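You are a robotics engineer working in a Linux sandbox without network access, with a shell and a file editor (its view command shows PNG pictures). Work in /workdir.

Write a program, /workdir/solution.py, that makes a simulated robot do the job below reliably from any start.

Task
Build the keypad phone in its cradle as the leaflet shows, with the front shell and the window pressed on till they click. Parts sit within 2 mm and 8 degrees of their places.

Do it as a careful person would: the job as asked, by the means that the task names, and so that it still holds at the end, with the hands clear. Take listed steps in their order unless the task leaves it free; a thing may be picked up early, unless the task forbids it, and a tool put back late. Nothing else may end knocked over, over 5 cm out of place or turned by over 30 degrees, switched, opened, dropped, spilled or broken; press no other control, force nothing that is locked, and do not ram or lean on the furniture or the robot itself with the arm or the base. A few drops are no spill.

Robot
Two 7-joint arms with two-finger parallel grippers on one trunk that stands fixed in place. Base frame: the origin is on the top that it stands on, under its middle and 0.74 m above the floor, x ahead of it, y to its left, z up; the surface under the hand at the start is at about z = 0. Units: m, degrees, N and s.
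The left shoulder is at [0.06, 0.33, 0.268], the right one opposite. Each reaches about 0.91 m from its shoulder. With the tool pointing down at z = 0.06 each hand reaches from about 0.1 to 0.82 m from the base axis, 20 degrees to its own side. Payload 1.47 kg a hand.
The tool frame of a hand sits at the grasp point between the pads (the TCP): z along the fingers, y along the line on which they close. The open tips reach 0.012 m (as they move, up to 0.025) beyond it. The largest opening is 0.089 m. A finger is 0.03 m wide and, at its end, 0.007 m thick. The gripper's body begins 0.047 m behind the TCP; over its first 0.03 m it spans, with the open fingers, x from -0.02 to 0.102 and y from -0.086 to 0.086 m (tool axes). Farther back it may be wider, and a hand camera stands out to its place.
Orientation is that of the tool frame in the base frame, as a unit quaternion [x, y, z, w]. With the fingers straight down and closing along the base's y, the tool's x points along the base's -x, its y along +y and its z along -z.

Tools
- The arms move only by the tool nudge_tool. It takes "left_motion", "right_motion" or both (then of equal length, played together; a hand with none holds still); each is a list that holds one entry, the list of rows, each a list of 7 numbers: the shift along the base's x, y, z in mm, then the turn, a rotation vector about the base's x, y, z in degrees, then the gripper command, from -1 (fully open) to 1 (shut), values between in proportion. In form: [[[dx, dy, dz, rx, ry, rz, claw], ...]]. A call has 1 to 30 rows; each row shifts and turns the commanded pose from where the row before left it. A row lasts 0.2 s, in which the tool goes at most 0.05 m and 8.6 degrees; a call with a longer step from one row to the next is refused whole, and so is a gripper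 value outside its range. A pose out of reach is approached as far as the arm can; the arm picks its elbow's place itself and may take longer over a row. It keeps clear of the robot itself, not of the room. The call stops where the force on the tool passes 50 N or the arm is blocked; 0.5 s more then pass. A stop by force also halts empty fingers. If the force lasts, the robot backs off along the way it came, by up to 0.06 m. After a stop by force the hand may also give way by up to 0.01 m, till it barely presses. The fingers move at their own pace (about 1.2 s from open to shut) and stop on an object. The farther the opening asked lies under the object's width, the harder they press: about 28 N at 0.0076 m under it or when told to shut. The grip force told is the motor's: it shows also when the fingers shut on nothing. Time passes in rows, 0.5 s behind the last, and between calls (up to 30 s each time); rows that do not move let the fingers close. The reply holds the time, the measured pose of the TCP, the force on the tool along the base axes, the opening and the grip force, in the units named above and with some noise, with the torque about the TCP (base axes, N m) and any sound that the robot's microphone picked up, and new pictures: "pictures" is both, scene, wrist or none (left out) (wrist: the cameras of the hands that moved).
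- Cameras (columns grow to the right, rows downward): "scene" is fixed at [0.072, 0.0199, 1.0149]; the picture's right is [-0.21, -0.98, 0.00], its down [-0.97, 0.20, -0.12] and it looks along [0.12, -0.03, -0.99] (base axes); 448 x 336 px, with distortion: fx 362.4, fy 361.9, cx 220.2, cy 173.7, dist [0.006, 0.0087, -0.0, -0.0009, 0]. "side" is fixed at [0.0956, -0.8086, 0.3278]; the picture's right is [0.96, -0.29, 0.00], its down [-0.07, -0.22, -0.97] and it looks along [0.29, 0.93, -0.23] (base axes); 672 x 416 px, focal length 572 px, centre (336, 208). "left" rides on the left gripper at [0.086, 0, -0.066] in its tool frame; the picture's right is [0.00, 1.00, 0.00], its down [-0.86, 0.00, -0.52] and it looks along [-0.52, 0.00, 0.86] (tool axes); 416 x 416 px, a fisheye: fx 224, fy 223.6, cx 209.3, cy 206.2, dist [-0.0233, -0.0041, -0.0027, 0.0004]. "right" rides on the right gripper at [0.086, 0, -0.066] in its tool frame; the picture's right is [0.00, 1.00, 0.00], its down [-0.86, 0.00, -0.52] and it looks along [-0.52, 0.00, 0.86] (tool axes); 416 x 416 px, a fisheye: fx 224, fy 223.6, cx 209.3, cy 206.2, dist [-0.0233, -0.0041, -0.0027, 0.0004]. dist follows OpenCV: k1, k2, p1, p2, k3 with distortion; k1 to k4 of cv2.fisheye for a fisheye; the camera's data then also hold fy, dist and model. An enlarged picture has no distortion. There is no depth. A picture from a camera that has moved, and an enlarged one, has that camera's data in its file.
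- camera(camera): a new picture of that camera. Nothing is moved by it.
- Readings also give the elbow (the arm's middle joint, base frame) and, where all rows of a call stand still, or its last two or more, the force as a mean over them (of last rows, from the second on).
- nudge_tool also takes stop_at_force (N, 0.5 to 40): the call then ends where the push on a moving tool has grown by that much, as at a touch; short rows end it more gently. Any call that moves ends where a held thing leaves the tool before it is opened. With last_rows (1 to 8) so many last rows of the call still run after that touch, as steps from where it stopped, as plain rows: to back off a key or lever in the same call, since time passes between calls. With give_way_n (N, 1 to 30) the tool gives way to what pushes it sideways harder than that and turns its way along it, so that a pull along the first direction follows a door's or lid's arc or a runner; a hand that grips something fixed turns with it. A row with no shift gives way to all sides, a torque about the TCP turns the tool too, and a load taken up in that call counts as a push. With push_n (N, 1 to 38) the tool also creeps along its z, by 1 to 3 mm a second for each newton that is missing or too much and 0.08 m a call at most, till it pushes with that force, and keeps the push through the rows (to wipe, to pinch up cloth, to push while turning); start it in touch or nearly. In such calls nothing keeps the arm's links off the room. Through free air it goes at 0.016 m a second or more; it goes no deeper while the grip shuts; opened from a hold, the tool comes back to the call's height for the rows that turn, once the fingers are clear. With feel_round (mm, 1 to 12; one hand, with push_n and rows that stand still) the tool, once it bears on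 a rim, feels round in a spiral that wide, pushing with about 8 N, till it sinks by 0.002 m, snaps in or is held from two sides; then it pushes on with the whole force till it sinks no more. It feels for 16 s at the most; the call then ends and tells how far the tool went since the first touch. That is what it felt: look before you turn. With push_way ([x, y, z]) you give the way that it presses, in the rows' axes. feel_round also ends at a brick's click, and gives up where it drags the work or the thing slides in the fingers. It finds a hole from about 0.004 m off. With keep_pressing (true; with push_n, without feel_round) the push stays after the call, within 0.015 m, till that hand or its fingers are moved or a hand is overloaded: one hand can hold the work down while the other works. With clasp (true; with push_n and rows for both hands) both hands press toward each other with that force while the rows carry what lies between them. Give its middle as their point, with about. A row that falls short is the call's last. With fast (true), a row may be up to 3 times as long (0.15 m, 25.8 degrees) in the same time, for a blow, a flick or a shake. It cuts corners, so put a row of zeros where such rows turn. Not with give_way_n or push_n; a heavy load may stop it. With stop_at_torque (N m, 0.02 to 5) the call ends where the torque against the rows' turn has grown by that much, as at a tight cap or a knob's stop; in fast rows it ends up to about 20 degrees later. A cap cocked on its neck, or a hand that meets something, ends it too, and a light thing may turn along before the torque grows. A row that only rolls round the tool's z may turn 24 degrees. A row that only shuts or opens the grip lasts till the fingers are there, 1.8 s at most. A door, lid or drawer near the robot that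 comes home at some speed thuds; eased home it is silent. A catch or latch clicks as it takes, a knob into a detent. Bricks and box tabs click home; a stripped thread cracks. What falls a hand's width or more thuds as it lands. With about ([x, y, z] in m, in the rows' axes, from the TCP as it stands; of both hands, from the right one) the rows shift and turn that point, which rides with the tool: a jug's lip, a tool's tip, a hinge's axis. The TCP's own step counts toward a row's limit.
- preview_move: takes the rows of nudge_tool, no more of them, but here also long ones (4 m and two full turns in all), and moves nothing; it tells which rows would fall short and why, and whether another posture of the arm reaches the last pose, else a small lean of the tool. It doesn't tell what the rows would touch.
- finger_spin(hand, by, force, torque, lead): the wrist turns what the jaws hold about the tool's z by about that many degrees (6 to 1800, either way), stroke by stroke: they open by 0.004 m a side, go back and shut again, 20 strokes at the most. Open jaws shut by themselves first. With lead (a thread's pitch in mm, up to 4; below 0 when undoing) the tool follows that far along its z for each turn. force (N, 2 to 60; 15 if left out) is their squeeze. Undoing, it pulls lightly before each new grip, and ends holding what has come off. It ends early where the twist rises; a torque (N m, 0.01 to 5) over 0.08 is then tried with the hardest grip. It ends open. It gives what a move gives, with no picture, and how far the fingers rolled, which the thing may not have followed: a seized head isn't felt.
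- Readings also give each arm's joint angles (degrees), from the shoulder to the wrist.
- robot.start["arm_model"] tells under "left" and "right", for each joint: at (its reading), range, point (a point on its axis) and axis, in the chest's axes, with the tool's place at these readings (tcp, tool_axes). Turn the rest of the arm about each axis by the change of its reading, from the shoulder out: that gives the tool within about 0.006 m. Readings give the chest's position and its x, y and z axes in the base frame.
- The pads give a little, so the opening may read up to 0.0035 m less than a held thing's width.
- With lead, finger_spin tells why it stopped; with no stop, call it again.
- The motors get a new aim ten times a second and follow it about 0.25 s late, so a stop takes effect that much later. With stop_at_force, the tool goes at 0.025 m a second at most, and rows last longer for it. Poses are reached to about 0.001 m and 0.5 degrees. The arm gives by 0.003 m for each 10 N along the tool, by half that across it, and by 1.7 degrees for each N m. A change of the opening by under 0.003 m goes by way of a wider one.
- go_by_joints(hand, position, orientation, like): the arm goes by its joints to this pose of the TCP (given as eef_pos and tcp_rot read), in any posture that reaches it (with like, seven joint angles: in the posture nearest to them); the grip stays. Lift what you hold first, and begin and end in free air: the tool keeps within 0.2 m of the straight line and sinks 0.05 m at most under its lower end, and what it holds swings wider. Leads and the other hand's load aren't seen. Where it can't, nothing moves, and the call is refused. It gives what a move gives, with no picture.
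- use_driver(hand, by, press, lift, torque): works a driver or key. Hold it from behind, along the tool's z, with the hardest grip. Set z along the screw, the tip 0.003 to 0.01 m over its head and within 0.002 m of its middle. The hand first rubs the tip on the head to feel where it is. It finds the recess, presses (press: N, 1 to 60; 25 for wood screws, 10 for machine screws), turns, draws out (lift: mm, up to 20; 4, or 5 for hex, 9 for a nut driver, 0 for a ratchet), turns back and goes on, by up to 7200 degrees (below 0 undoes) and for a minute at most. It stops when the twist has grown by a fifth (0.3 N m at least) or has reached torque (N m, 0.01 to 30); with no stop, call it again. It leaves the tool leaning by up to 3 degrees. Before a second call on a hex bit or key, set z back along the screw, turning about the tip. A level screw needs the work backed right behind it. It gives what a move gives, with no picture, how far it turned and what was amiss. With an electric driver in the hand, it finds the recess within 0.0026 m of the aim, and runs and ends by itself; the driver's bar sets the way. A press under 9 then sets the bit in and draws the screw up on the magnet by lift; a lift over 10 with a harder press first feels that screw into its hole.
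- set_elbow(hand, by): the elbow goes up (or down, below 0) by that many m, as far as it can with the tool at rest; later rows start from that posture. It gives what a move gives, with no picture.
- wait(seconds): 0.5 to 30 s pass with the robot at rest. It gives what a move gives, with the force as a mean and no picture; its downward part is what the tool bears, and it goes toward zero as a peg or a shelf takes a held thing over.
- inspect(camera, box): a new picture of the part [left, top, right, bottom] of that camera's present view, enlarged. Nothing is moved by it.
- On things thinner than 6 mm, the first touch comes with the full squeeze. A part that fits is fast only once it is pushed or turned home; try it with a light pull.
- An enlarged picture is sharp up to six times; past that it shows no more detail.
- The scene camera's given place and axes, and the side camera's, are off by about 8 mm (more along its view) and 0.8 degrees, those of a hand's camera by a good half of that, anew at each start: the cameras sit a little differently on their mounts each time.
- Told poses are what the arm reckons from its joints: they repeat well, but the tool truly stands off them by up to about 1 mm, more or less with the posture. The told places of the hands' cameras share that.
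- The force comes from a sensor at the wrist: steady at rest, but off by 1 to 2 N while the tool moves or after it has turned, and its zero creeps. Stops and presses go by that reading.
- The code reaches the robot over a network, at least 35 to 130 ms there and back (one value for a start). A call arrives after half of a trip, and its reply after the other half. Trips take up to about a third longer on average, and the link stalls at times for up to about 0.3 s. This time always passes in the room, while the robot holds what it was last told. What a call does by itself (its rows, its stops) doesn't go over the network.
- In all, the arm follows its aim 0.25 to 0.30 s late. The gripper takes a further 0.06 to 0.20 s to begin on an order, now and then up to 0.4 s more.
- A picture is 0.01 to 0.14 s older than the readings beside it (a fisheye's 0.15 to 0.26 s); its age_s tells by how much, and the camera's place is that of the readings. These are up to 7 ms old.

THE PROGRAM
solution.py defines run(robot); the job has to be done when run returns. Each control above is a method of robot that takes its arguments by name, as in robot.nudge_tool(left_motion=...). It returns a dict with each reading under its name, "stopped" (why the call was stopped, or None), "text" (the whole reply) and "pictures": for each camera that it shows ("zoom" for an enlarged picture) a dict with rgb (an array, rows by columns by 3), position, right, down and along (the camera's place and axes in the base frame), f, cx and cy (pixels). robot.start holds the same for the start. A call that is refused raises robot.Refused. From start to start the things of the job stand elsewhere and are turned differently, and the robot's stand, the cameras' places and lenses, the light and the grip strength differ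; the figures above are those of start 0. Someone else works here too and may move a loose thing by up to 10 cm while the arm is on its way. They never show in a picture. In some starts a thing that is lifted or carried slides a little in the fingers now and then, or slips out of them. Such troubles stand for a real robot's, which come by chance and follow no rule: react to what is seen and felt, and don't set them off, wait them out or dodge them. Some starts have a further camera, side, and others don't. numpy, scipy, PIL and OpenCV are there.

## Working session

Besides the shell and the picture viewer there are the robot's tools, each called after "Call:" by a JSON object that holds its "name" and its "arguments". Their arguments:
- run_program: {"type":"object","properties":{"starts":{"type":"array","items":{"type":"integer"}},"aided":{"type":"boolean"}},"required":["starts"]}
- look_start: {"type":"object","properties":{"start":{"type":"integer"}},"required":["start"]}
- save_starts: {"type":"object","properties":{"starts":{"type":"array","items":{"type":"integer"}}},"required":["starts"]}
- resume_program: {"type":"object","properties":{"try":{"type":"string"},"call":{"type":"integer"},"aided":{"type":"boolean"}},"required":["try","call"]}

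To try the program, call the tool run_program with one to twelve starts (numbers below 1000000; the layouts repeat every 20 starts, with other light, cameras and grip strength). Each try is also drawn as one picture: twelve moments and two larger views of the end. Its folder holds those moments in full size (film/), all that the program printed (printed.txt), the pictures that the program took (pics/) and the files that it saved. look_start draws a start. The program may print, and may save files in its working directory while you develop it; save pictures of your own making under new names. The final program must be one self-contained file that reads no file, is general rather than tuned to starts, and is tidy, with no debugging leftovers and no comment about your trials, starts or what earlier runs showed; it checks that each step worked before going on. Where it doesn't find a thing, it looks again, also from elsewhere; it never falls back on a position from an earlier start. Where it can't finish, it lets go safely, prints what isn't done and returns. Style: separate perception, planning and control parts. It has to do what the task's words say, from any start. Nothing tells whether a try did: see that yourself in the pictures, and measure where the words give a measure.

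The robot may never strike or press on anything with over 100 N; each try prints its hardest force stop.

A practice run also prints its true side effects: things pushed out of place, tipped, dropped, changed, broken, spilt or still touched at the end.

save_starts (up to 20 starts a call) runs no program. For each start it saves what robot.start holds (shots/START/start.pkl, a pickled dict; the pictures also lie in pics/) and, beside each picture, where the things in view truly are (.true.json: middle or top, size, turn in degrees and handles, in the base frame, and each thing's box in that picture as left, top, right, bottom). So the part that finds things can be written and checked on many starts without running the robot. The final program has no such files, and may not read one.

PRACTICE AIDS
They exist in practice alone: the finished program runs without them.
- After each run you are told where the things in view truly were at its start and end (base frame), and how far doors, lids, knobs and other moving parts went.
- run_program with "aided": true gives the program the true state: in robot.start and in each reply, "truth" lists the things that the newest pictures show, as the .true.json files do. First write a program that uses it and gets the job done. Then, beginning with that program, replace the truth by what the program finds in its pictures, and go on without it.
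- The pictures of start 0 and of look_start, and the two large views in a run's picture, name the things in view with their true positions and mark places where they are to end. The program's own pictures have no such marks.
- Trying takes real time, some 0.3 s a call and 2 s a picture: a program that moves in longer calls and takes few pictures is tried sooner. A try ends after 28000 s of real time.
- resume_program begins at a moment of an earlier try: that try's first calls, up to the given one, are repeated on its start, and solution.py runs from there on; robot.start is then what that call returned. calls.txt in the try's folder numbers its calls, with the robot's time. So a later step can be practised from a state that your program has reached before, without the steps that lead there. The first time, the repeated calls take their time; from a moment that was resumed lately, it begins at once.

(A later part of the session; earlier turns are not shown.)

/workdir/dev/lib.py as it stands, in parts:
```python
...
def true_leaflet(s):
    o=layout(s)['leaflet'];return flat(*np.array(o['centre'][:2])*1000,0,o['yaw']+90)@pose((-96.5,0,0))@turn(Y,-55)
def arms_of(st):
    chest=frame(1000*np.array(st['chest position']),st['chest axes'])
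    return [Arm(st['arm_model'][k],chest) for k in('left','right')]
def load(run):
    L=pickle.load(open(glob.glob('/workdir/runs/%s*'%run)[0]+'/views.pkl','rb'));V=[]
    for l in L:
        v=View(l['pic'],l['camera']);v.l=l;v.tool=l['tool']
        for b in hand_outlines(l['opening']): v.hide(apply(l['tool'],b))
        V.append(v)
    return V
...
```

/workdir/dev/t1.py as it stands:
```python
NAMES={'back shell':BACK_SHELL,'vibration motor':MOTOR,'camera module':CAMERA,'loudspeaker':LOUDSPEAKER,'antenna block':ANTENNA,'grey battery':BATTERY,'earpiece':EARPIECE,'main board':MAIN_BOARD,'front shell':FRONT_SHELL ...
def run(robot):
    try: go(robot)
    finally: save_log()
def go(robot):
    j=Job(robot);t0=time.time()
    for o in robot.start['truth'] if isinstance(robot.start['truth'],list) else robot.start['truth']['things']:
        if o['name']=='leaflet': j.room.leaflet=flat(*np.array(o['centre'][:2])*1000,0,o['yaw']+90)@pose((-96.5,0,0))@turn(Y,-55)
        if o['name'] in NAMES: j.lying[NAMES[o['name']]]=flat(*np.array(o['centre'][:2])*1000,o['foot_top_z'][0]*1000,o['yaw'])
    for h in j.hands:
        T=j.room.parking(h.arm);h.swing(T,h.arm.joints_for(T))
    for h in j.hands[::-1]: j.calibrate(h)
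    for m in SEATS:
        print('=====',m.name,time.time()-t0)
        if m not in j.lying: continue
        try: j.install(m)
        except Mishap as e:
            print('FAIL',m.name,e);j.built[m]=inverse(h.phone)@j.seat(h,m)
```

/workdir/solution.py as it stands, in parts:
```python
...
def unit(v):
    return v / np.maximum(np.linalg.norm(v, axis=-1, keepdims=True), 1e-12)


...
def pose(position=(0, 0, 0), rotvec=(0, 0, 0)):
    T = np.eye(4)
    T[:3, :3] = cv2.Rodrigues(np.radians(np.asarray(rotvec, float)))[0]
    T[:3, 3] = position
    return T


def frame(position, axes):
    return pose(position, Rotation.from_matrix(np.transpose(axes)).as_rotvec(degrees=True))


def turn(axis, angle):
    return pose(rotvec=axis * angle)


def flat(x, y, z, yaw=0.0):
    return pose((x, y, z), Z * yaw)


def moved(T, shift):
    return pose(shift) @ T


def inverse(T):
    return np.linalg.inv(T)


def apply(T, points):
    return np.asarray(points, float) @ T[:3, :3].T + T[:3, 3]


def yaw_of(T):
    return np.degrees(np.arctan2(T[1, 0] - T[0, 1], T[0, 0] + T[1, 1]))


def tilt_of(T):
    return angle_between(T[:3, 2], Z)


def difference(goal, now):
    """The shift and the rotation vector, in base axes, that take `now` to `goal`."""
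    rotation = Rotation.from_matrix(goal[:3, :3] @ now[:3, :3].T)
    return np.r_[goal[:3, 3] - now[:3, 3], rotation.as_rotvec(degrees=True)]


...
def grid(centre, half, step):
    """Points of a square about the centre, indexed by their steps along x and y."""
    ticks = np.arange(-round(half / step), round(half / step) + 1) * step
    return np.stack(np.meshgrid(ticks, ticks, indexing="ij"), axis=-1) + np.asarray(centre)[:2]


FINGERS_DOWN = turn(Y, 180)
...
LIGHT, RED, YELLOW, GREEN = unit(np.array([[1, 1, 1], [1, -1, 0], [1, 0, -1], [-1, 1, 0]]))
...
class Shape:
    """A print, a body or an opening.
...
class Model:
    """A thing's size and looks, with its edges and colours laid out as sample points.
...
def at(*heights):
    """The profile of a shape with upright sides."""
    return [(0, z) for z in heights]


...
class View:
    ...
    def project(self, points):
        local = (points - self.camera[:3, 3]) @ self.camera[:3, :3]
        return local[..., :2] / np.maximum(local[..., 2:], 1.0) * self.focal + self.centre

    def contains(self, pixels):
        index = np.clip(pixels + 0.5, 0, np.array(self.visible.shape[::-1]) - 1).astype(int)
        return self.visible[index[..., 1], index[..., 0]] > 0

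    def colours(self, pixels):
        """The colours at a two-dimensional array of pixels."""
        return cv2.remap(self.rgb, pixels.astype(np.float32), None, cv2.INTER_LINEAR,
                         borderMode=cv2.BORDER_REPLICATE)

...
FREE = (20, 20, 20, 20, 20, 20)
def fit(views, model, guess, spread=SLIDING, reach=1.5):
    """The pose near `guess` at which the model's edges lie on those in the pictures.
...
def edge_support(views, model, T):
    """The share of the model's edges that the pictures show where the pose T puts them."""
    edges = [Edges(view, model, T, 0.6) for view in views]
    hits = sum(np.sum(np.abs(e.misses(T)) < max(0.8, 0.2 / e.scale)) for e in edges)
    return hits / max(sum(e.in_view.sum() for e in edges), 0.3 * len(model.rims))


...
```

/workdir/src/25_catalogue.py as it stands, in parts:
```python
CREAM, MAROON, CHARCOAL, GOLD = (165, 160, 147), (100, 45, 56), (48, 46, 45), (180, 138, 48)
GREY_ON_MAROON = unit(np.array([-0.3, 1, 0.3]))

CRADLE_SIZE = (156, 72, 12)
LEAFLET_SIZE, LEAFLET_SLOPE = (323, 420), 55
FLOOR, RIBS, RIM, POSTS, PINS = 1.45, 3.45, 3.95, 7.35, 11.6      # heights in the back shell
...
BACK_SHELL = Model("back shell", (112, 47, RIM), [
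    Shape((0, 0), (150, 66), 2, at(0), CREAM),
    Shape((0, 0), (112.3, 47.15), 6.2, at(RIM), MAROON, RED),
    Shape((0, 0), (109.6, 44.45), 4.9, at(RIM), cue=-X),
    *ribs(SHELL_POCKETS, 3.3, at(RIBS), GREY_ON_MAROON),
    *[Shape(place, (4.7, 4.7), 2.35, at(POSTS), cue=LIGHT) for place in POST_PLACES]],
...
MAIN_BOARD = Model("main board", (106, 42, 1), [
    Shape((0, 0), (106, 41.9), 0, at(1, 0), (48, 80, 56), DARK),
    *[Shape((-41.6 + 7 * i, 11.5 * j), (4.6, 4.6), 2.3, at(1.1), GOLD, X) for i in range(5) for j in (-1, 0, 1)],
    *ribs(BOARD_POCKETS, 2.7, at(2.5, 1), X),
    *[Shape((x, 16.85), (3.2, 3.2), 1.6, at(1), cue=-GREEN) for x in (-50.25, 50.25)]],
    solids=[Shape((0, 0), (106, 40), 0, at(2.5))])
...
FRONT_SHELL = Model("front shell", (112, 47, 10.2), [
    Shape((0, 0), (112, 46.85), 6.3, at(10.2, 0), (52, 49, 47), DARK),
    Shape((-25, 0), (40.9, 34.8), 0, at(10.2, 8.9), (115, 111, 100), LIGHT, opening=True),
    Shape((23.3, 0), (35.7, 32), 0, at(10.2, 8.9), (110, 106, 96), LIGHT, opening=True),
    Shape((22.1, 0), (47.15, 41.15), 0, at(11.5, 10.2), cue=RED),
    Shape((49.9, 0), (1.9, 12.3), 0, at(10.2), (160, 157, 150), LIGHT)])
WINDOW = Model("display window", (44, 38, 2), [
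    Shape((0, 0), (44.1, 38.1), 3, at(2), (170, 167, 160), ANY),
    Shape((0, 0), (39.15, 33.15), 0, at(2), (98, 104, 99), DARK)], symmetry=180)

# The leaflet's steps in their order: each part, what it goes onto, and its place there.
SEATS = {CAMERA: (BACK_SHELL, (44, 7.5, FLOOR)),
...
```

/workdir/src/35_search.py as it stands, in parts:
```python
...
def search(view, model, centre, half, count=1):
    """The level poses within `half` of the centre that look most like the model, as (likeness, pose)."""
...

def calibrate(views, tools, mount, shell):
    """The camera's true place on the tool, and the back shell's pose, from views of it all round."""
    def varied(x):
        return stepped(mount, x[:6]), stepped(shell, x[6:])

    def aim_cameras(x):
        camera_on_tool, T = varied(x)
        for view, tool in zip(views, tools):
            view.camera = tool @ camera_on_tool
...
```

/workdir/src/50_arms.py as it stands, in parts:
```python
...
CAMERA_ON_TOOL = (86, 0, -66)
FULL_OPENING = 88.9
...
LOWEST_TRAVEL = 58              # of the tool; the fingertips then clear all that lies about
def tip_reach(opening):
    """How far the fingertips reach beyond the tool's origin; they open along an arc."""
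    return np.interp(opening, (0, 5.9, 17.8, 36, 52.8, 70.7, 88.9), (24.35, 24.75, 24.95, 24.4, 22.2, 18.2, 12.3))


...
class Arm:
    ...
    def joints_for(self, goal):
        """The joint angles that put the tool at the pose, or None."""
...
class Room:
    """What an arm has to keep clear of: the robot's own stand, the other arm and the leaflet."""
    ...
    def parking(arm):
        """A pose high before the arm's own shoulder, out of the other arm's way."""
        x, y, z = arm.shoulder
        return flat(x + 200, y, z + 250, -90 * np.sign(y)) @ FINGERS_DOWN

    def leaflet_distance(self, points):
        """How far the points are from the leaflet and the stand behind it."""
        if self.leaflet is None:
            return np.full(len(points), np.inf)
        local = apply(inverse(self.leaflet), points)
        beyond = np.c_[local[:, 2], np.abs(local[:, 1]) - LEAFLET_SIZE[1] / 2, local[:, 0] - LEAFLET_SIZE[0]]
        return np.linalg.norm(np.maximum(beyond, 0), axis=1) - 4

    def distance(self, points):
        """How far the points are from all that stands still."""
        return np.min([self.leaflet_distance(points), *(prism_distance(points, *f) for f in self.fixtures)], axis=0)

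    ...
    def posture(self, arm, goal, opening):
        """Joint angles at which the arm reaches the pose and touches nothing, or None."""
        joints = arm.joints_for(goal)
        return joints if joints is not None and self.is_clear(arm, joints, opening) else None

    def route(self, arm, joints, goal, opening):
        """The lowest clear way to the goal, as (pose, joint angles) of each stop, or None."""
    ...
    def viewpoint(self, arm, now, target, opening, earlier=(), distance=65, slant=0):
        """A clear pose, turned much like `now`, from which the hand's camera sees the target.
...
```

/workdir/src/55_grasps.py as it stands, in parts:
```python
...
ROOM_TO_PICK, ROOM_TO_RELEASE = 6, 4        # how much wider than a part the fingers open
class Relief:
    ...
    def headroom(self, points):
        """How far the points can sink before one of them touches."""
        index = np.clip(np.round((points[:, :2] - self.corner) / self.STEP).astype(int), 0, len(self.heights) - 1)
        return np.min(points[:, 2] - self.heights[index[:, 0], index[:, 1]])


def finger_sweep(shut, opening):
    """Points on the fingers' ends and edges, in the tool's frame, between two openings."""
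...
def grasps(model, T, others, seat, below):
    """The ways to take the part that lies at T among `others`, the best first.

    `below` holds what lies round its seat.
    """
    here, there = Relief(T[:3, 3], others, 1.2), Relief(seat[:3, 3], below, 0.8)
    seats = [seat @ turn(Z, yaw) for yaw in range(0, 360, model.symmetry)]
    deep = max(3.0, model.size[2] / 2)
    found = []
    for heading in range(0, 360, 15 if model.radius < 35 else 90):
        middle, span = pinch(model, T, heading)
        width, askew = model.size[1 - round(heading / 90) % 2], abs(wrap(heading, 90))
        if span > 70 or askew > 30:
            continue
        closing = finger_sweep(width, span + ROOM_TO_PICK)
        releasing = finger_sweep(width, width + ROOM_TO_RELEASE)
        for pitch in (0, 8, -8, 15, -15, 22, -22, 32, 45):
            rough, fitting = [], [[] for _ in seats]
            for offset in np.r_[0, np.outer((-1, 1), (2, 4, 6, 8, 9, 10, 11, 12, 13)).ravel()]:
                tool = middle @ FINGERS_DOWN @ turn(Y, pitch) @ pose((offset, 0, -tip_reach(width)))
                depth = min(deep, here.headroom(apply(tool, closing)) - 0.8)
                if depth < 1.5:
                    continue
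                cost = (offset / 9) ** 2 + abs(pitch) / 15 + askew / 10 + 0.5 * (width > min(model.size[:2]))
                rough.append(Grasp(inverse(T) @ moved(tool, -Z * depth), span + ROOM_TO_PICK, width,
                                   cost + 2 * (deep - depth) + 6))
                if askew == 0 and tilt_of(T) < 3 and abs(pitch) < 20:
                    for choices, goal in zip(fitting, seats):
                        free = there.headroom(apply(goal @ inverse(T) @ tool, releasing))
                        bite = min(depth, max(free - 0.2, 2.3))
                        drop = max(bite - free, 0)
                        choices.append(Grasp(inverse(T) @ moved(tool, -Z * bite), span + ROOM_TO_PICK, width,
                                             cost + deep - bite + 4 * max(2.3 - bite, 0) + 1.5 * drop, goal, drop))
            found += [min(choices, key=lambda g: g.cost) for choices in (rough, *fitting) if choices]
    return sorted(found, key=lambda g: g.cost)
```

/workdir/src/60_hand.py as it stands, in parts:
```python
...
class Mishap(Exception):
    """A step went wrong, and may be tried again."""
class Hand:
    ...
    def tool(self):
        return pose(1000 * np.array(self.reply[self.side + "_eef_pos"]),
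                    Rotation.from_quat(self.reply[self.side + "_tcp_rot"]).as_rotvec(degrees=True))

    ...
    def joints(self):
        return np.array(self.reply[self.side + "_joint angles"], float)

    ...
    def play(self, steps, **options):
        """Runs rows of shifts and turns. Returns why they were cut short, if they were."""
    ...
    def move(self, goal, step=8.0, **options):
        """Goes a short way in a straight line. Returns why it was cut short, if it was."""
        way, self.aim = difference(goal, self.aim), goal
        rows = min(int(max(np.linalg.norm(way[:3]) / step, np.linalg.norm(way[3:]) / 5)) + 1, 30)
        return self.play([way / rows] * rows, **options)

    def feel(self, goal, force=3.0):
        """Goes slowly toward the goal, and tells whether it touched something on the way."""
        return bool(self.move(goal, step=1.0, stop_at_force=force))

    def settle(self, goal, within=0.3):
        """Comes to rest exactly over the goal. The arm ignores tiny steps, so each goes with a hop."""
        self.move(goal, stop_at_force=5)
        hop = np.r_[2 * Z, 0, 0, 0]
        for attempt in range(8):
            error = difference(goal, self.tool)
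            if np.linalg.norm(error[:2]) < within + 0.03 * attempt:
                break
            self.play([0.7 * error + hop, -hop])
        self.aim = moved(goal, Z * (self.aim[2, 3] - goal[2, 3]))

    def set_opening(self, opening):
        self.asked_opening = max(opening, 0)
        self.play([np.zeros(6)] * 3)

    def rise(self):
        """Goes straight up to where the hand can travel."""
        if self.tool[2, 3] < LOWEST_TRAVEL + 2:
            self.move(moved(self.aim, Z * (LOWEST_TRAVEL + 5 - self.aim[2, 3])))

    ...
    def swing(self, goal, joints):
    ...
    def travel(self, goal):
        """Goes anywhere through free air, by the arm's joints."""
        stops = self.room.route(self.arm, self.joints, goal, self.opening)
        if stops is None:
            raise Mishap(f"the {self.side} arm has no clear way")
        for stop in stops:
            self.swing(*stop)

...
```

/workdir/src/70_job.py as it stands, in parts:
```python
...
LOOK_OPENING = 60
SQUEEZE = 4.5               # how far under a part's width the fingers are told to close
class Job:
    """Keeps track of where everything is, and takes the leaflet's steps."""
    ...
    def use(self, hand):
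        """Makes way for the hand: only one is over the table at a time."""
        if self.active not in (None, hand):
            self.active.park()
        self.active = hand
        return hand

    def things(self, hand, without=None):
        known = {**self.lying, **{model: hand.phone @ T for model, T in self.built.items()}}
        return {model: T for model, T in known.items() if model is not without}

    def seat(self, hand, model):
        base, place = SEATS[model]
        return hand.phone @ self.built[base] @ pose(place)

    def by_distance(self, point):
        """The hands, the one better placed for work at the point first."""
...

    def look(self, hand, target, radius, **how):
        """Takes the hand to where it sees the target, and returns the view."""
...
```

View /workdir/v/a.png

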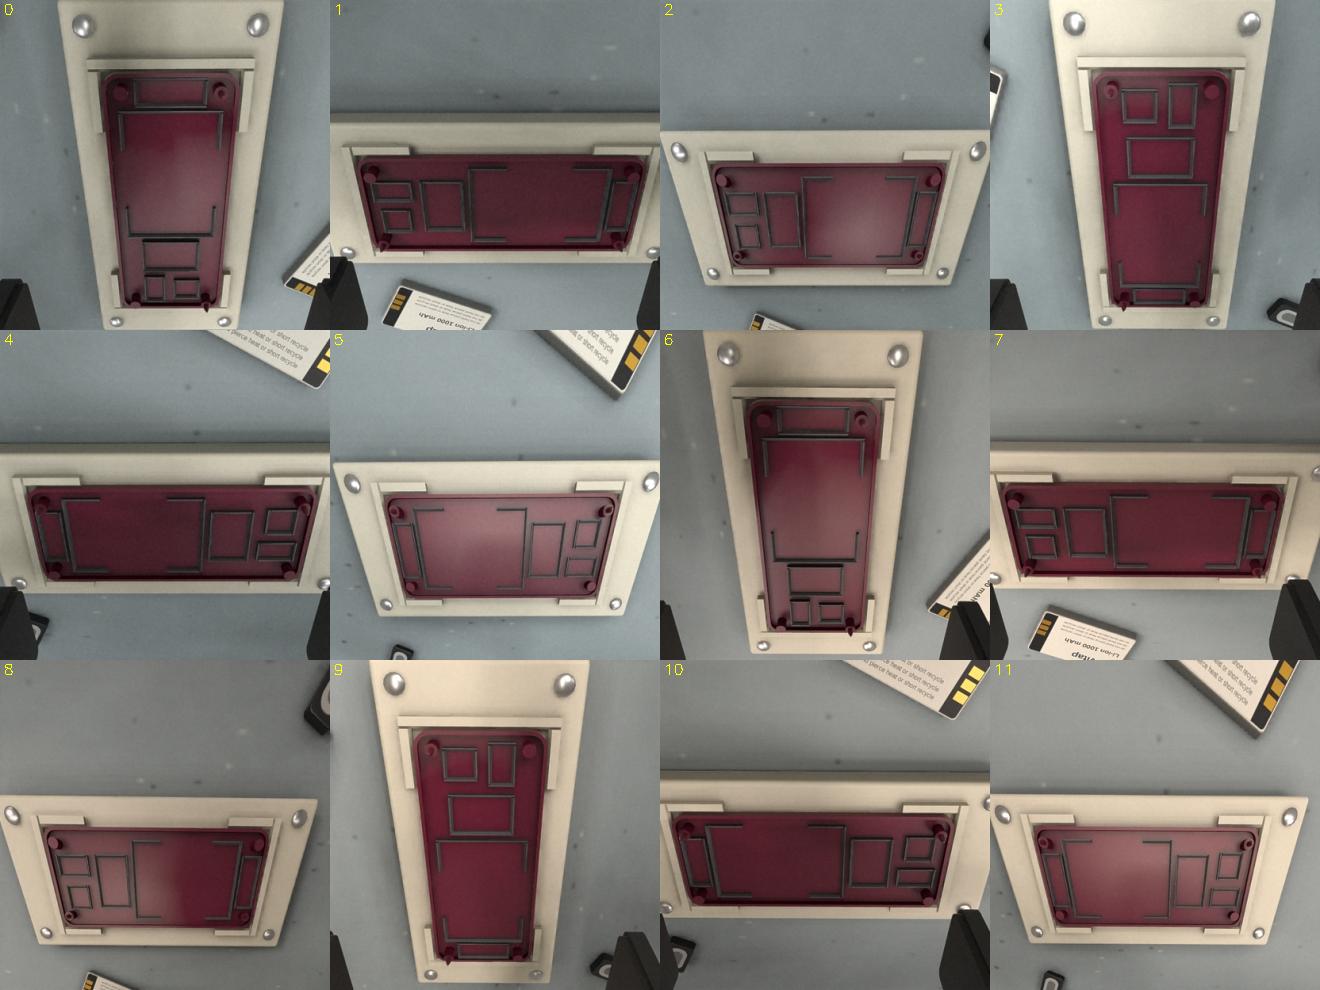

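```bash
cd /workdir
python3 - <<'E'
s=open('src/25_catalogue.py').read()
s=s.replace('''# The leaflet's steps''','''PARTS_BOARDS = [Model("parts board", (170, length, 5), [
    Shape((0, 0), (200, length + 30), 6, at(0), TABLE),
    Shape((0, 0), (170, length), 6, at(5), CREAM, YELLOW)], symmetry=180) for length in (170, 190)]

# The leaflet's steps''').replace("GREY_ON_MAROON = ","TABLE = (100, 110, 111)\nGREY_ON_MAROON = ")
open('src/25_catalogue.py','w').write(s)

s=open('src/35_search.py').read()
s=s.replace('''def calibrate(''','''def find_leaflet(view, shell):
    """The pose of the middle of the leaflet's lower edge, with x up its slope and z out of its face."""
    width = LEAFLET_SIZE[1]
    edge = np.array([(0, y, 0) for y in np.linspace(-0.48, 0.48, 24) * width]
                    + [(x, side * width / 2, 0) for side in (-1, 1) for x in np.linspace(10, 130, 8)])
    inward = np.repeat([X, Y, -Y], (24, 8, 8), axis=0)
    paper = unit(np.subtract(CREAM, TABLE)) + 2 * YELLOW
    feet = grid(shell[:2, 3] + (240, 0), 260, 4).reshape(-1, 2)
    feet = np.c_[feet, np.zeros(len(feet))][np.abs(feet[:, 0] - shell[0, 3] - 240) < 130]
    found = []
    for yaw in np.arange(-15, 15.1, 1.5):
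        slope = turn(Z, yaw) @ turn(Y, -LEAFLET_SLOPE)
        inside, outside = (view.project(feet[:, None] + apply(slope, edge + by * inward)) for by in (3, -4))
        contrast = np.clip((view.colours(inside) - view.colours(outside)) @ paper, 0, 70)
        scores = np.mean(contrast * view.contains(inside) * view.contains(outside), axis=1)
        found.append((scores.max(), moved(slope, feet[np.argmax(scores)])))
    return max(found, key=lambda result: result[0])


def calibrate(''')
open('src/35_search.py','w').write(s)

s=open('src/50_arms.py').read()
s=s.replace('''        if self.leaflet is None:
            return np.full(len(points), np.inf)
        local = apply(inverse(self.leaflet), points)
        beyond = np.c_[local[:, 2], np.abs(local[:, 1]) - LEAFLET_SIZE[1] / 2, local[:, 0] - LEAFLET_SIZE[0]]
''','''        if self.leaflet is None:
            return np.maximum(380 - points[:, 0], points[:, 2] - 270)
        local = apply(inverse(self.leaflet), points)
        beyond = np.c_[local[:, 2], np.abs(local[:, 1]) - LEAFLET_SIZE[1] / 2, local[:, 0] - LEAFLET_SIZE[0]]
''').replace('''"""How far the points are from the leaflet and the stand behind it."""''','''"""How far the points are from the leaflet and its stand, or from where it may be until it is found."""''')
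open('src/50_arms.py','w').write(s)

s=open('src/55_grasps.py').read()
s=s.replace('''                depth = min(deep, here.headroom(apply(tool, closing)) - 0.8)
                if depth < 1.5:
''','''                room = here.headroom(apply(tool, closing))
                depth = min(deep, max(room - 0.8, min(room, 1.5)))
                if depth < 0.7:
''').replace("max(free - 0.2, 2.3)","max(free, 2.6)").replace("4 * max(2.3 - bite, 0) + 1.5 * drop","4 * max(2.6 - bite, 0) + drop").replace("(deep - depth) + 6","(deep - depth) + 4 * max(2.6 - depth, 0) + 7").replace("deep = max(3.0,","deep = max(3.4,")
s+='''

def free_places(model, things, room, near):
    """Places on the bare table with room all round for the part, the nearest first."""
    points = grid(near, 300, 20).reshape(-1, 2)
    points = np.c_[points, np.zeros(len(points))]
    gaps = [room.distance(points) - 60]
    gaps += [solid.distance(apply(inverse(T), points)) for other, T in things.items() for solid in other.solids]
    shortfall = model.radius + 25 - np.min(gaps, axis=0)
    order = np.argsort(np.linalg.norm(points - near, axis=1) + 20 * np.maximum(shortfall, 0))
    return points[order[shortfall[order] < 18]]
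'''
open('src/55_grasps.py','w').write(s)

s=open('src/60_hand.py').read()
i=s.index("    def settle(");j=s.index("    def set_opening")
s=s[:i]+'''    def settle(self, goal, within):
        """Comes to rest at the goal, `within` so much along each base axis.

        The arm ignores tiny steps, so each correction goes with a little hop.
        """
        hop = np.r_[2 * Z, 0, 0, 0]
        for attempt in range(7):
            error = difference(goal, self.tool)
            if np.linalg.norm(error[:3] / within) < 1 + 0.15 * attempt or self.play([0.7 * error + hop, -hop], stop_at_force=4):
                break
        self.aim = goal

'''+s[j:]
open('src/60_hand.py','w').write(s)

s=open('src/70_job.py').read()
i=s.index("    def calibrate(")
s=s[:i]+'''    def sight(self, target, radius, **how):
        """A view of the target from whichever hand can get one, or None."""
        for hand in self.by_distance(target):
            if self.room.viewpoint(hand.arm, hand.tool, target, LOOK_OPENING, **how) is not None:
                return self.look(hand, target, radius, **how)
        return None

    def find_cradle(self):
        for y in (0, 300, -300, 150, -150, 450):
            target = np.array([290, y, CRADLE_SIZE[2]])
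            view = self.sight(target, 240, distance=330, slant=5)
            score, rough = search(view, BACK_SHELL, target, 220)[0]
            print("cradle", score, rough[:3, 3], yaw_of(rough))
            if score > 0.7:
                view = self.sight(rough[:3, 3], 90, distance=200, slant=15)
                rough = search(view, BACK_SHELL, rough[:3, 3], 25)[0][1]
                fits = [fit([view], BACK_SHELL, rough @ turn(Z, yaw), (20, 20, 5, 0, 0, 5), 3) for yaw in (0, 180)]
                supports = [edge_support([view], BACK_SHELL, T) for T in fits]
                print("cradle", supports, [yaw_of(T) for T in fits])
                if max(supports) > 0.5:
                    T = fits[np.argmax(supports)]
                    return flat(*T[:2, 3], CRADLE_SIZE[2], yaw_of(T))
        raise Mishap("the cradle with the back shell is nowhere to be seen")

    def survey(self):
        shell = self.lying[BACK_SHELL] = self.find_cradle()
        score, self.room.leaflet = find_leaflet(self.sight(shell[:3, 3] + (200, 0, 0), 340, distance=420, slant=10), shell)
        print("leaflet", score, self.room.leaflet[:3, 3], yaw_of(self.room.leaflet))
        for hand in self.by_distance(shell[:3, 3]):
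            self.calibrate(hand)
        for side in (1, -1) if self.active.side == "left" else (-1, 1):
            self.sight(np.array([310, shell[1, 3] + side * 220, 0]), 230, distance=330, slant=5)
            for x, y in ((130, 340), (300, 340), (470, 340), (470, 170), (300, 170), (130, 170)):
                self.sight(np.array([x, shell[1, 3] + side * y, 0]), 110, distance=250, slant=12)
        for x in (130, 300, 470):
            self.sight(np.array([x, shell[1, 3], 0]), 110, distance=250, slant=12)

    def calibrate(self, hand):
        """Finds how the hand's camera sits, and where the back shell is as this arm reckons."""
        shell = self.lying[BACK_SHELL]
        self.use(hand).set_opening(FULL_OPENING)
        goals = [shell @ flat(0, 0, 58, yaw) @ FINGERS_DOWN @ pose(-ahead * X)
                 for yaw, ahead in ((0, 10), (90, 0), (90, 90), (180, 10), (270, 0), (270, 90))]
        views, tools = [], []
        for goal in sorted((T for T in goals if hand.posture(T) is not None), key=lambda T: hand.posture(T)[6]):
            hand.travel(goal)
            views.append(hand.view(shell[:3, 3], 68))
            tools.append(hand.tool)
        mount, phone, support = calibrate(views, tools, hand.mount, shell)
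        print("calibrated", hand.side, len(views), support, difference(mount, hand.mount), difference(phone, shell))
        if support < 0.5:
            raise Mishap("the views of the back shell do not agree")

        hand.set_opening(4)
        floor = [shell @ flat(-15, 0, FLOOR + tip_reach(4), yaw) @ FINGERS_DOWN for yaw in (0, 180)]
        floor = max((T for T in floor if hand.posture(T) is not None), key=lambda T: hand.posture(T)[6])
        floor[:2, 3] += phone[:2, 3] - shell[:2, 3]
        hand.travel(moved(floor, 25 * Z))
        hand.move(moved(floor, 4 * Z), stop_at_force=3)
        if not hand.feel(moved(floor, -4 * Z)):
            raise Mishap("the fingers did not touch the back shell")
        height = hand.tool[2, 3] - tip_reach(4) - FLOOR
        print("touch", height)
        hand.mount, hand.phone = moved(mount, Z * (phone[2, 3] - height)), flat(*phone[:2, 3], height, yaw_of(phone))
        hand.rise()

    def measure(self, hand, model, near):
        """The pose of a part that is close to the pose `near`, from two views, or None."""
        target, views = apply(near, model.top), []
        views.append(self.look(hand, target, model.radius + 10, slant=-12))
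        score, rough = search(views[0], model, near[:3, 3], 10)[0]
        views.append(self.look(hand, apply(rough, model.top), model.radius + 8, earlier=views, slant=33))
        T, support = measure(views, model, rough)
        print("measured", model.name, hand.side, round(score, 2), round(support, 2), T[:3, 3], round(yaw_of(T), 1), round(tilt_of(T), 1))
        if tilt_of(T) < max(2.0, 50 / model.radius):
            T = fit(views, model, flat(*(apply(T, model.top) - model.top), yaw_of(T)), (20, 20, 20, 0, 0, 20), 0.5)
        return T if support > 0.5 else None

    def plan(self, model):
        """The hand and the grasp with which to take the part."""
        T, choices = self.lying[model], []
        for rank, hand in enumerate(self.by_distance(T[:3, 3])):
            others = self.things(hand, without=model)
            for grasp in grasps(model, T, others, self.seat(hand, model), others):
                places = [T] if grasp.goal is None else [T, grasp.goal]
                if all(hand.posture(moved(place @ grasp.tool, lift * Z), grasp.opening) is not None
                       for place in places for lift in (0, 40)):
                    choices.append((grasp.cost + rank, hand, grasp))
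                    break
        if not choices:
            raise Mishap(f"no hand can take the {model.name} where it lies")
        return min(choices, key=lambda choice: choice[0])[1:]

    def pick(self, hand, model, grasp):
        """Takes the part up, and returns its pose in the tool's frame."""
        goal = self.lying[model] @ grasp.tool
        hand.set_opening(grasp.opening)
        hand.travel(moved(goal, Z * (LOWEST_TRAVEL + 5 - goal[2, 3])))
        hand.move(moved(goal, 6 * Z), stop_at_force=3)
        hand.settle(moved(goal, 6 * Z), (0.7, 0.7, 1))
        touched = hand.feel(goal)
        if not touched:
            hand.settle(goal, (2, 2, 0.35))
        held = inverse(hand.tool) @ self.lying[model]
        hand.set_opening(grasp.width - SQUEEZE)
        print("pick", touched, difference(hand.tool, goal), hand.opening, hand.reply[hand.side + "_finger_force"], hand.reply[hand.side + "_ft_force"])
        hand.rise()
        if not hand.holding:
            raise Mishap(f"the {model.name} did not stay in the fingers")
        return moved(held, -Y * apply(held, model.top)[1])

    def set_aside(self, hand, model, grasp, held):
        """Lays the held part on a free piece of the table, to take it anew."""
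        now = hand.tool
        lowest = min(apply(now @ held, model.corners)[:, 2].min(), apply(now, finger_sweep(0, grasp.opening))[:, 2].min())
        foot = np.r_[apply(now @ held, model.top)[:2], lowest]
        places = free_places(model, self.things(hand, without=model), self.room, hand.phone[:3, 3])
        for place, yaw in itertools.product(places, (0, 60, -60, 120, -120, 180)):
            goal = flat(*place, yaw) @ moved(now, -foot)
            if all(hand.posture(T) is not None for T in (goal, moved(goal, 45 * Z))):
                break
        else:
            goal = self.lying[model] @ inverse(held)
        hand.travel(moved(goal, Z * (LOWEST_TRAVEL + 5 - goal[2, 3])))
        hand.move(moved(goal, 6 * Z), stop_at_force=3) or hand.feel(moved(goal, -3 * Z))
        T = hand.tool @ held
        self.lying[model] = flat(*T[:2, 3], 0, yaw_of(T))
        hand.set_opening(grasp.opening + 4)
        hand.rise()

    def insert(self, hand, model, grasp, held):
        """Sets the held part into its seat and lets go."""
        goal = grasp.goal @ inverse(held)
        hand.travel(moved(goal, Z * max(LOWEST_TRAVEL + 5 - goal[2, 3], 18)))
        view = hand.view(apply(hand.tool @ held, model.top), model.radius + 5)
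        if not hand.holding:
            raise Mishap(f"the {model.name} slipped out of the fingers")
        seen = fit([view], model, hand.tool @ held, (3, 3, 0.02, 0.2, 0.2, 3), 2)
        print("in hand", difference(inverse(hand.tool) @ seen, held), edge_support([view], model, seen), difference(inverse(hand.tool) @ fit([view], model, seen, FREE, 0.5), held))
        held = inverse(hand.tool) @ seen
        goal = grasp.goal @ inverse(held)
        above, slack = {FRONT_SHELL: (13, 2.5), MAIN_BOARD: (6.5, 2), WINDOW: (4, 1)}.get(model, (4, 0.7))
        for offset in ((0, 0), (0.9, 0), (-0.9, 0), (0, 0.8), (0, -0.8), (0, 0)):
            aim = moved(goal, np.r_[goal[:2, :2] @ offset, 0])
            over = moved(aim, (above + grasp.drop) * Z)
            hand.move(over, stop_at_force=4)
            hand.settle(over, (0.3, 0.3, 2))
            print("settled", difference(hand.tool, goal))
            touched = hand.feel(moved(aim, -1.5 * Z))
            print("down", offset, touched, difference(hand.tool, goal), grasp.drop, hand.reply[hand.side + "_ft_force"])
            if hand.tool[2, 3] - goal[2, 3] < grasp.drop + slack:
                break
        self.lying[model] = grasp.goal
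        hand.set_opening(grasp.width + ROOM_TO_RELEASE)
        hand.rise()

    def press(self, hand, model):
        opening = 37 if model is FRONT_SHELL else 20
        hand.set_opening(opening)
        for x in (0, -35, 35) if model is FRONT_SHELL else (0,):
            goals = [self.seat(hand, model) @ flat(x, 0, model.size[2] + tip_reach(opening), yaw) @ FINGERS_DOWN for yaw in (0, 180)]
            goal = min((T for T in goals if hand.posture(T) is not None), key=lambda T: abs(hand.posture(T)[6] - hand.joints[6]))
            hand.travel(moved(goal, 14 * Z))
            hand.move(moved(goal, 6 * Z), stop_at_force=3)
            for force in (3, 10, 20, 30):
                hand.feel(moved(goal, -12 * Z), force)
                print("press", x, force, difference(hand.tool, goal), hand.reply[hand.side + "_ft_force"])
            hand.rise()

    def install(self, model):
        for _ in range(4):
            hand, grasp = self.plan(model)
            T = self.measure(hand, model, self.lying[model])
            if T is None:
                view = self.sight(self.lying[model][:3, 3], 110, distance=250, slant=12)
                score, self.lying[model] = search(view, model, self.lying[model][:3, 3], 110)[0]
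                print("refound", score, self.lying[model][:3, 3])
                continue
            self.lying[model] = T
            hand, grasp = self.plan(model)
            print("plan", hand.side, grasp.cost, grasp.width, grasp.drop, apply(inverse(grasp.tool), model.top), 180 - tilt_of(grasp.tool), grasp.goal is not None)
            self.use(hand)
            try:
                held = self.pick(hand, model, grasp)
                if grasp.goal is None:
                    self.set_aside(hand, model, grasp, held)
                    continue
                self.insert(hand, model, grasp, held)
            except Mishap as mishap:
                print(mishap)
                T = hand.tool @ inverse(grasp.tool)
                self.lying[model] = flat(*T[:2, 3], self.lying[model][2, 3], yaw_of(T))
                continue
            if model in (FRONT_SHELL, WINDOW):
                T = self.measure(hand, model, grasp.goal)
                if T is not None:
                    print("before press", difference(inverse(grasp.goal) @ T, np.eye(4)))
                self.press(hand, model)
            T = self.measure(hand, model, grasp.goal)
            if T is not None:
                print("result", difference(inverse(grasp.goal) @ T, np.eye(4)), tilt_of(T))
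            break
        del self.lying[model]
        self.built[model] = inverse(hand.phone) @ self.seat(hand, model)
'''
open('src/70_job.py','w').write(s)
s=open('dev/t1.py').read()
s=s.replace("    j=Job(robot);t0=time.time()\n","""    j=Job(robot);t0=time.time()
    for h in j.hands:
        T=j.room.parking(h.arm);h.swing(T,h.arm.joints_for(T))
    truth=robot.start['truth']
    for c in('scene','left','right'): truth=truth+robot.camera(camera=c)['truth']
    j.survey();print('time',time.time()-t0)
""").replace("robot.start['truth'] if isinstance(robot.start['truth'],list) else robot.start['truth']['things']","truth")
s=s.replace("""    for h in j.hands:
        T=j.room.parking(h.arm);h.swing(T,h.arm.joints_for(T))
    for h in j.hands[::-1]: j.calibrate(h)
""","""        if o['name']=='parts board' and o['size'][0]==0.17 and o['size'][1] in(0.17,0.19): j.lying[PARTS_BOARDS[o['size'][1]>0.18]]=flat(*np.array(o['centre'][:2])*1000,0,o['yaw'])
    print('true leaflet',j.room.leaflet[:3,3],yaw_of(j.room.leaflet))
""")
open('dev/t1.py','w').write(s)
E
python3 dev/build.py log t1; python3 -m pyflakes solution.py 2>&1 | head; cat > /tmp/t.py <<'E'
exec(open('/workdir/dev/lib.py').read())
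st=pickle.load(open(f'/workdir/shots/2/start.pkl','rb'));arms=arms_of(st);room=Room(arms)
for a in arms:
    now=room.parking(a);q=a.joints_for(now)
    for tg,kw in [((290,0,12),dict(distance=330,slant=5)),((293,120,12),dict(distance=200,slant=15)),((493,120,12),dict(distance=420,slant=10)),((310,340,0),dict(distance=330,slant=5))]+[((x,y,0),dict(distance=250,slant=12)) for x in(130,300,470) for y in(660,460,290,120,-50,-220,-420)]:
        if tg[0]==310: room.leaflet=true_leaflet(2)
        t=time.time();T=room.viewpoint(a,now,np.array(tg),60,**kw)
        if T is None: print(tg,None,round(time.time()-t,2));continue
        r=room.route(a,q,T,60);print(tg,apply(T,CAMERA_ON_TOOL).round(),round(yaw_of(T@FINGERS_DOWN)),round(tilt_of(T@FINGERS_DOWN)),r and len(r),round(time.time()-t,2))
        if r: now,q=r[-1]
    room.leaflet=None
E
python3 /tmp/t.py
```

```text
python3.13: No module named pyflakes
(290, 0, 12) [290.  41. 408.] -90 0 1 0.05
(293, 120, 12) [293. 161. 278.] -90 0 1 0.04
(493, 120, 12) [493. 206. 498.] -90 0 2 0.13
(310, 340, 0) [310. 381. 396.] -90 0 1 0.05
(130, 660, 0) [130. 746. 316.] -90 0 1 0.05
(130, 460, 0) [109. 496. 316.] -60 0 1 0.06
(130, 290, 0) [129. 290. 316.] 30 0 1 0.1
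(130, 120, 0) [190. 155. 311.] 30 20 1 0.18
(130, -50, 0) [ 56. -93. 316.] 30 0 2 0.09
(130, -220, 0) [ 129. -220.  316.] 30 0 1 0.05
(130, -420, 0) [ 223. -366.  297.] 30 20 1 0.76
(300, 660, 0) [226. 617. 316.] 30 0 2 0.18
(300, 460, 0) [214. 460. 316.] 0 0 1 0.04
(300, 290, 0) [214. 290. 316.] 0 0 1 0.05
(300, 120, 0) [259. 120. 316.] 0 0 1 0.04
(300, -50, 0) [214. -50. 316.] 0 0 1 0.04
(300, -220, 0) [ 214. -220.  316.] 0 0 1 0.04
(300, -420, 0) [ 314. -396.  326.] 60 20 1 0.7
(470, 660, 0) [427. 586. 316.] 60 0 2 0.16
(470, 460, 0) [427. 386. 316.] 60 0 1 0.04
(470, 290, 0) [427. 216. 316.] 60 0 1 0.04
(470, 120, 0) [427.  46. 316.] 60 0 1 0.04
(470, -50, 0) [ 427. -124.  316.] 60 0 1 0.04
(470, -220, 0) [ 450. -256.  316.] 60 0 1 0.05
(470, -420, 0) [ 456. -396.  326.] 120 20 1 0.72
(290, 0, 12) [290. -41. 408.] 90 0 1 0.05
(293, 120, 12) [293.  34. 278.] 90 0 1 0.04
(493, 120, 12) [493.  22. 489.] 90 15 2 0.25
(310, 340, 0) [310. 198. 372.] 90 15 1 0.33
(130, 660, 0) [231. 485. 243.] -60 40 2 2.56
(130, 460, 0) [184. 367. 297.] -60 20 1 0.85
(130, 290, 0) [144. 265. 361.] -60 0 2 0.27
(130, 120, 0) [ 87. 194. 316.] -60 0 1 0.04
(130, -50, 0) [129. -51. 316.] 60 0 1 0.1
(130, -220, 0) [ 155. -234.  316.] -30 0 3 0.25
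(130, -420, 0) [  89. -420.  316.] 0 0 1 0.05
(300, 660, 0) [300. 488. 268.] -90 40 1 2.06
(300, 460, 0) [300. 390. 311.] -90 20 1 0.67
(300, 290, 0) [300. 331. 316.] -90 0 1 0.04
(300, 120, 0) [300. 206. 316.] -90 0 1 0.04
(300, -50, 0) [300.  36. 316.] -90 0 1 0.04
(300, -220, 0) [ 300. -134.  316.] -90 0 1 0.04
(300, -420, 0) [ 300. -334.  316.] -90 0 1 0.06
(470, 660, 0) [369. 485. 243.] -120 40 2 2.1
(470, 460, 0) [435. 400. 311.] -120 20 1 0.65
(470, 290, 0) [471. 291. 316.] -120 0 1 0.07
(470, 120, 0) [513. 194. 316.] -120 0 1 0.04
(470, -50, 0) [513.  24. 316.] -120 0 1 0.04
(470, -220, 0) [ 513. -146.  316.] -120 0 1 0.04
(470, -420, 0) [ 513. -346.  316.] -120 0 1 0.04
```

```bash
cd /workdir && ls . src dev runs && wc -l src/* dev/*
```

```text
.:
dev
pics
runs
shots
solution.py
src
start0
v

dev:
base.py
build.py
cal20.pkl
head.py
kin0.py
layouts.py
lib.py
log.py
m_fit.py
m_parts.py
m_shell.py
m_view.py
mont.py
off.py
ortho.py
plot.py
summ.py
t1.py
views.py

runs:
002_start0
003_start0
004_start0
005_start0
006_start20
007_start20
008_start20
009_start2
010_start2
011_start18
011_start22

src:
00_head.py
10_geometry.py
20_models.py
25_catalogue.py
30_edges.py
35_search.py
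50_arms.py
55_grasps.py
60_hand.py
70_job.py
    9 src/00_head.py
   78 src/10_geometry.py
   94 src/20_models.py
  109 src/25_catalogue.py
  135 src/30_edges.py
  129 src/35_search.py
  197 src/50_arms.py
  110 src/55_grasps.py
  114 src/60_hand.py
  255 src/70_job.py
   36 dev/base.py
    4 dev/build.py
    3 dev/cal20.pkl
    5 dev/head.py
   58 dev/kin0.py
   15 dev/layouts.py
   29 dev/lib.py
   23 dev/log.py
   33 dev/m_fit.py
   77 dev/m_parts.py
   42 dev/m_shell.py
   14 dev/m_view.py
   16 dev/mont.py
   30 dev/off.py
   19 dev/ortho.py
   12 dev/plot.py
    6 dev/summ.py
   22 dev/t1.py
   13 dev/views.py
 1687 total
```

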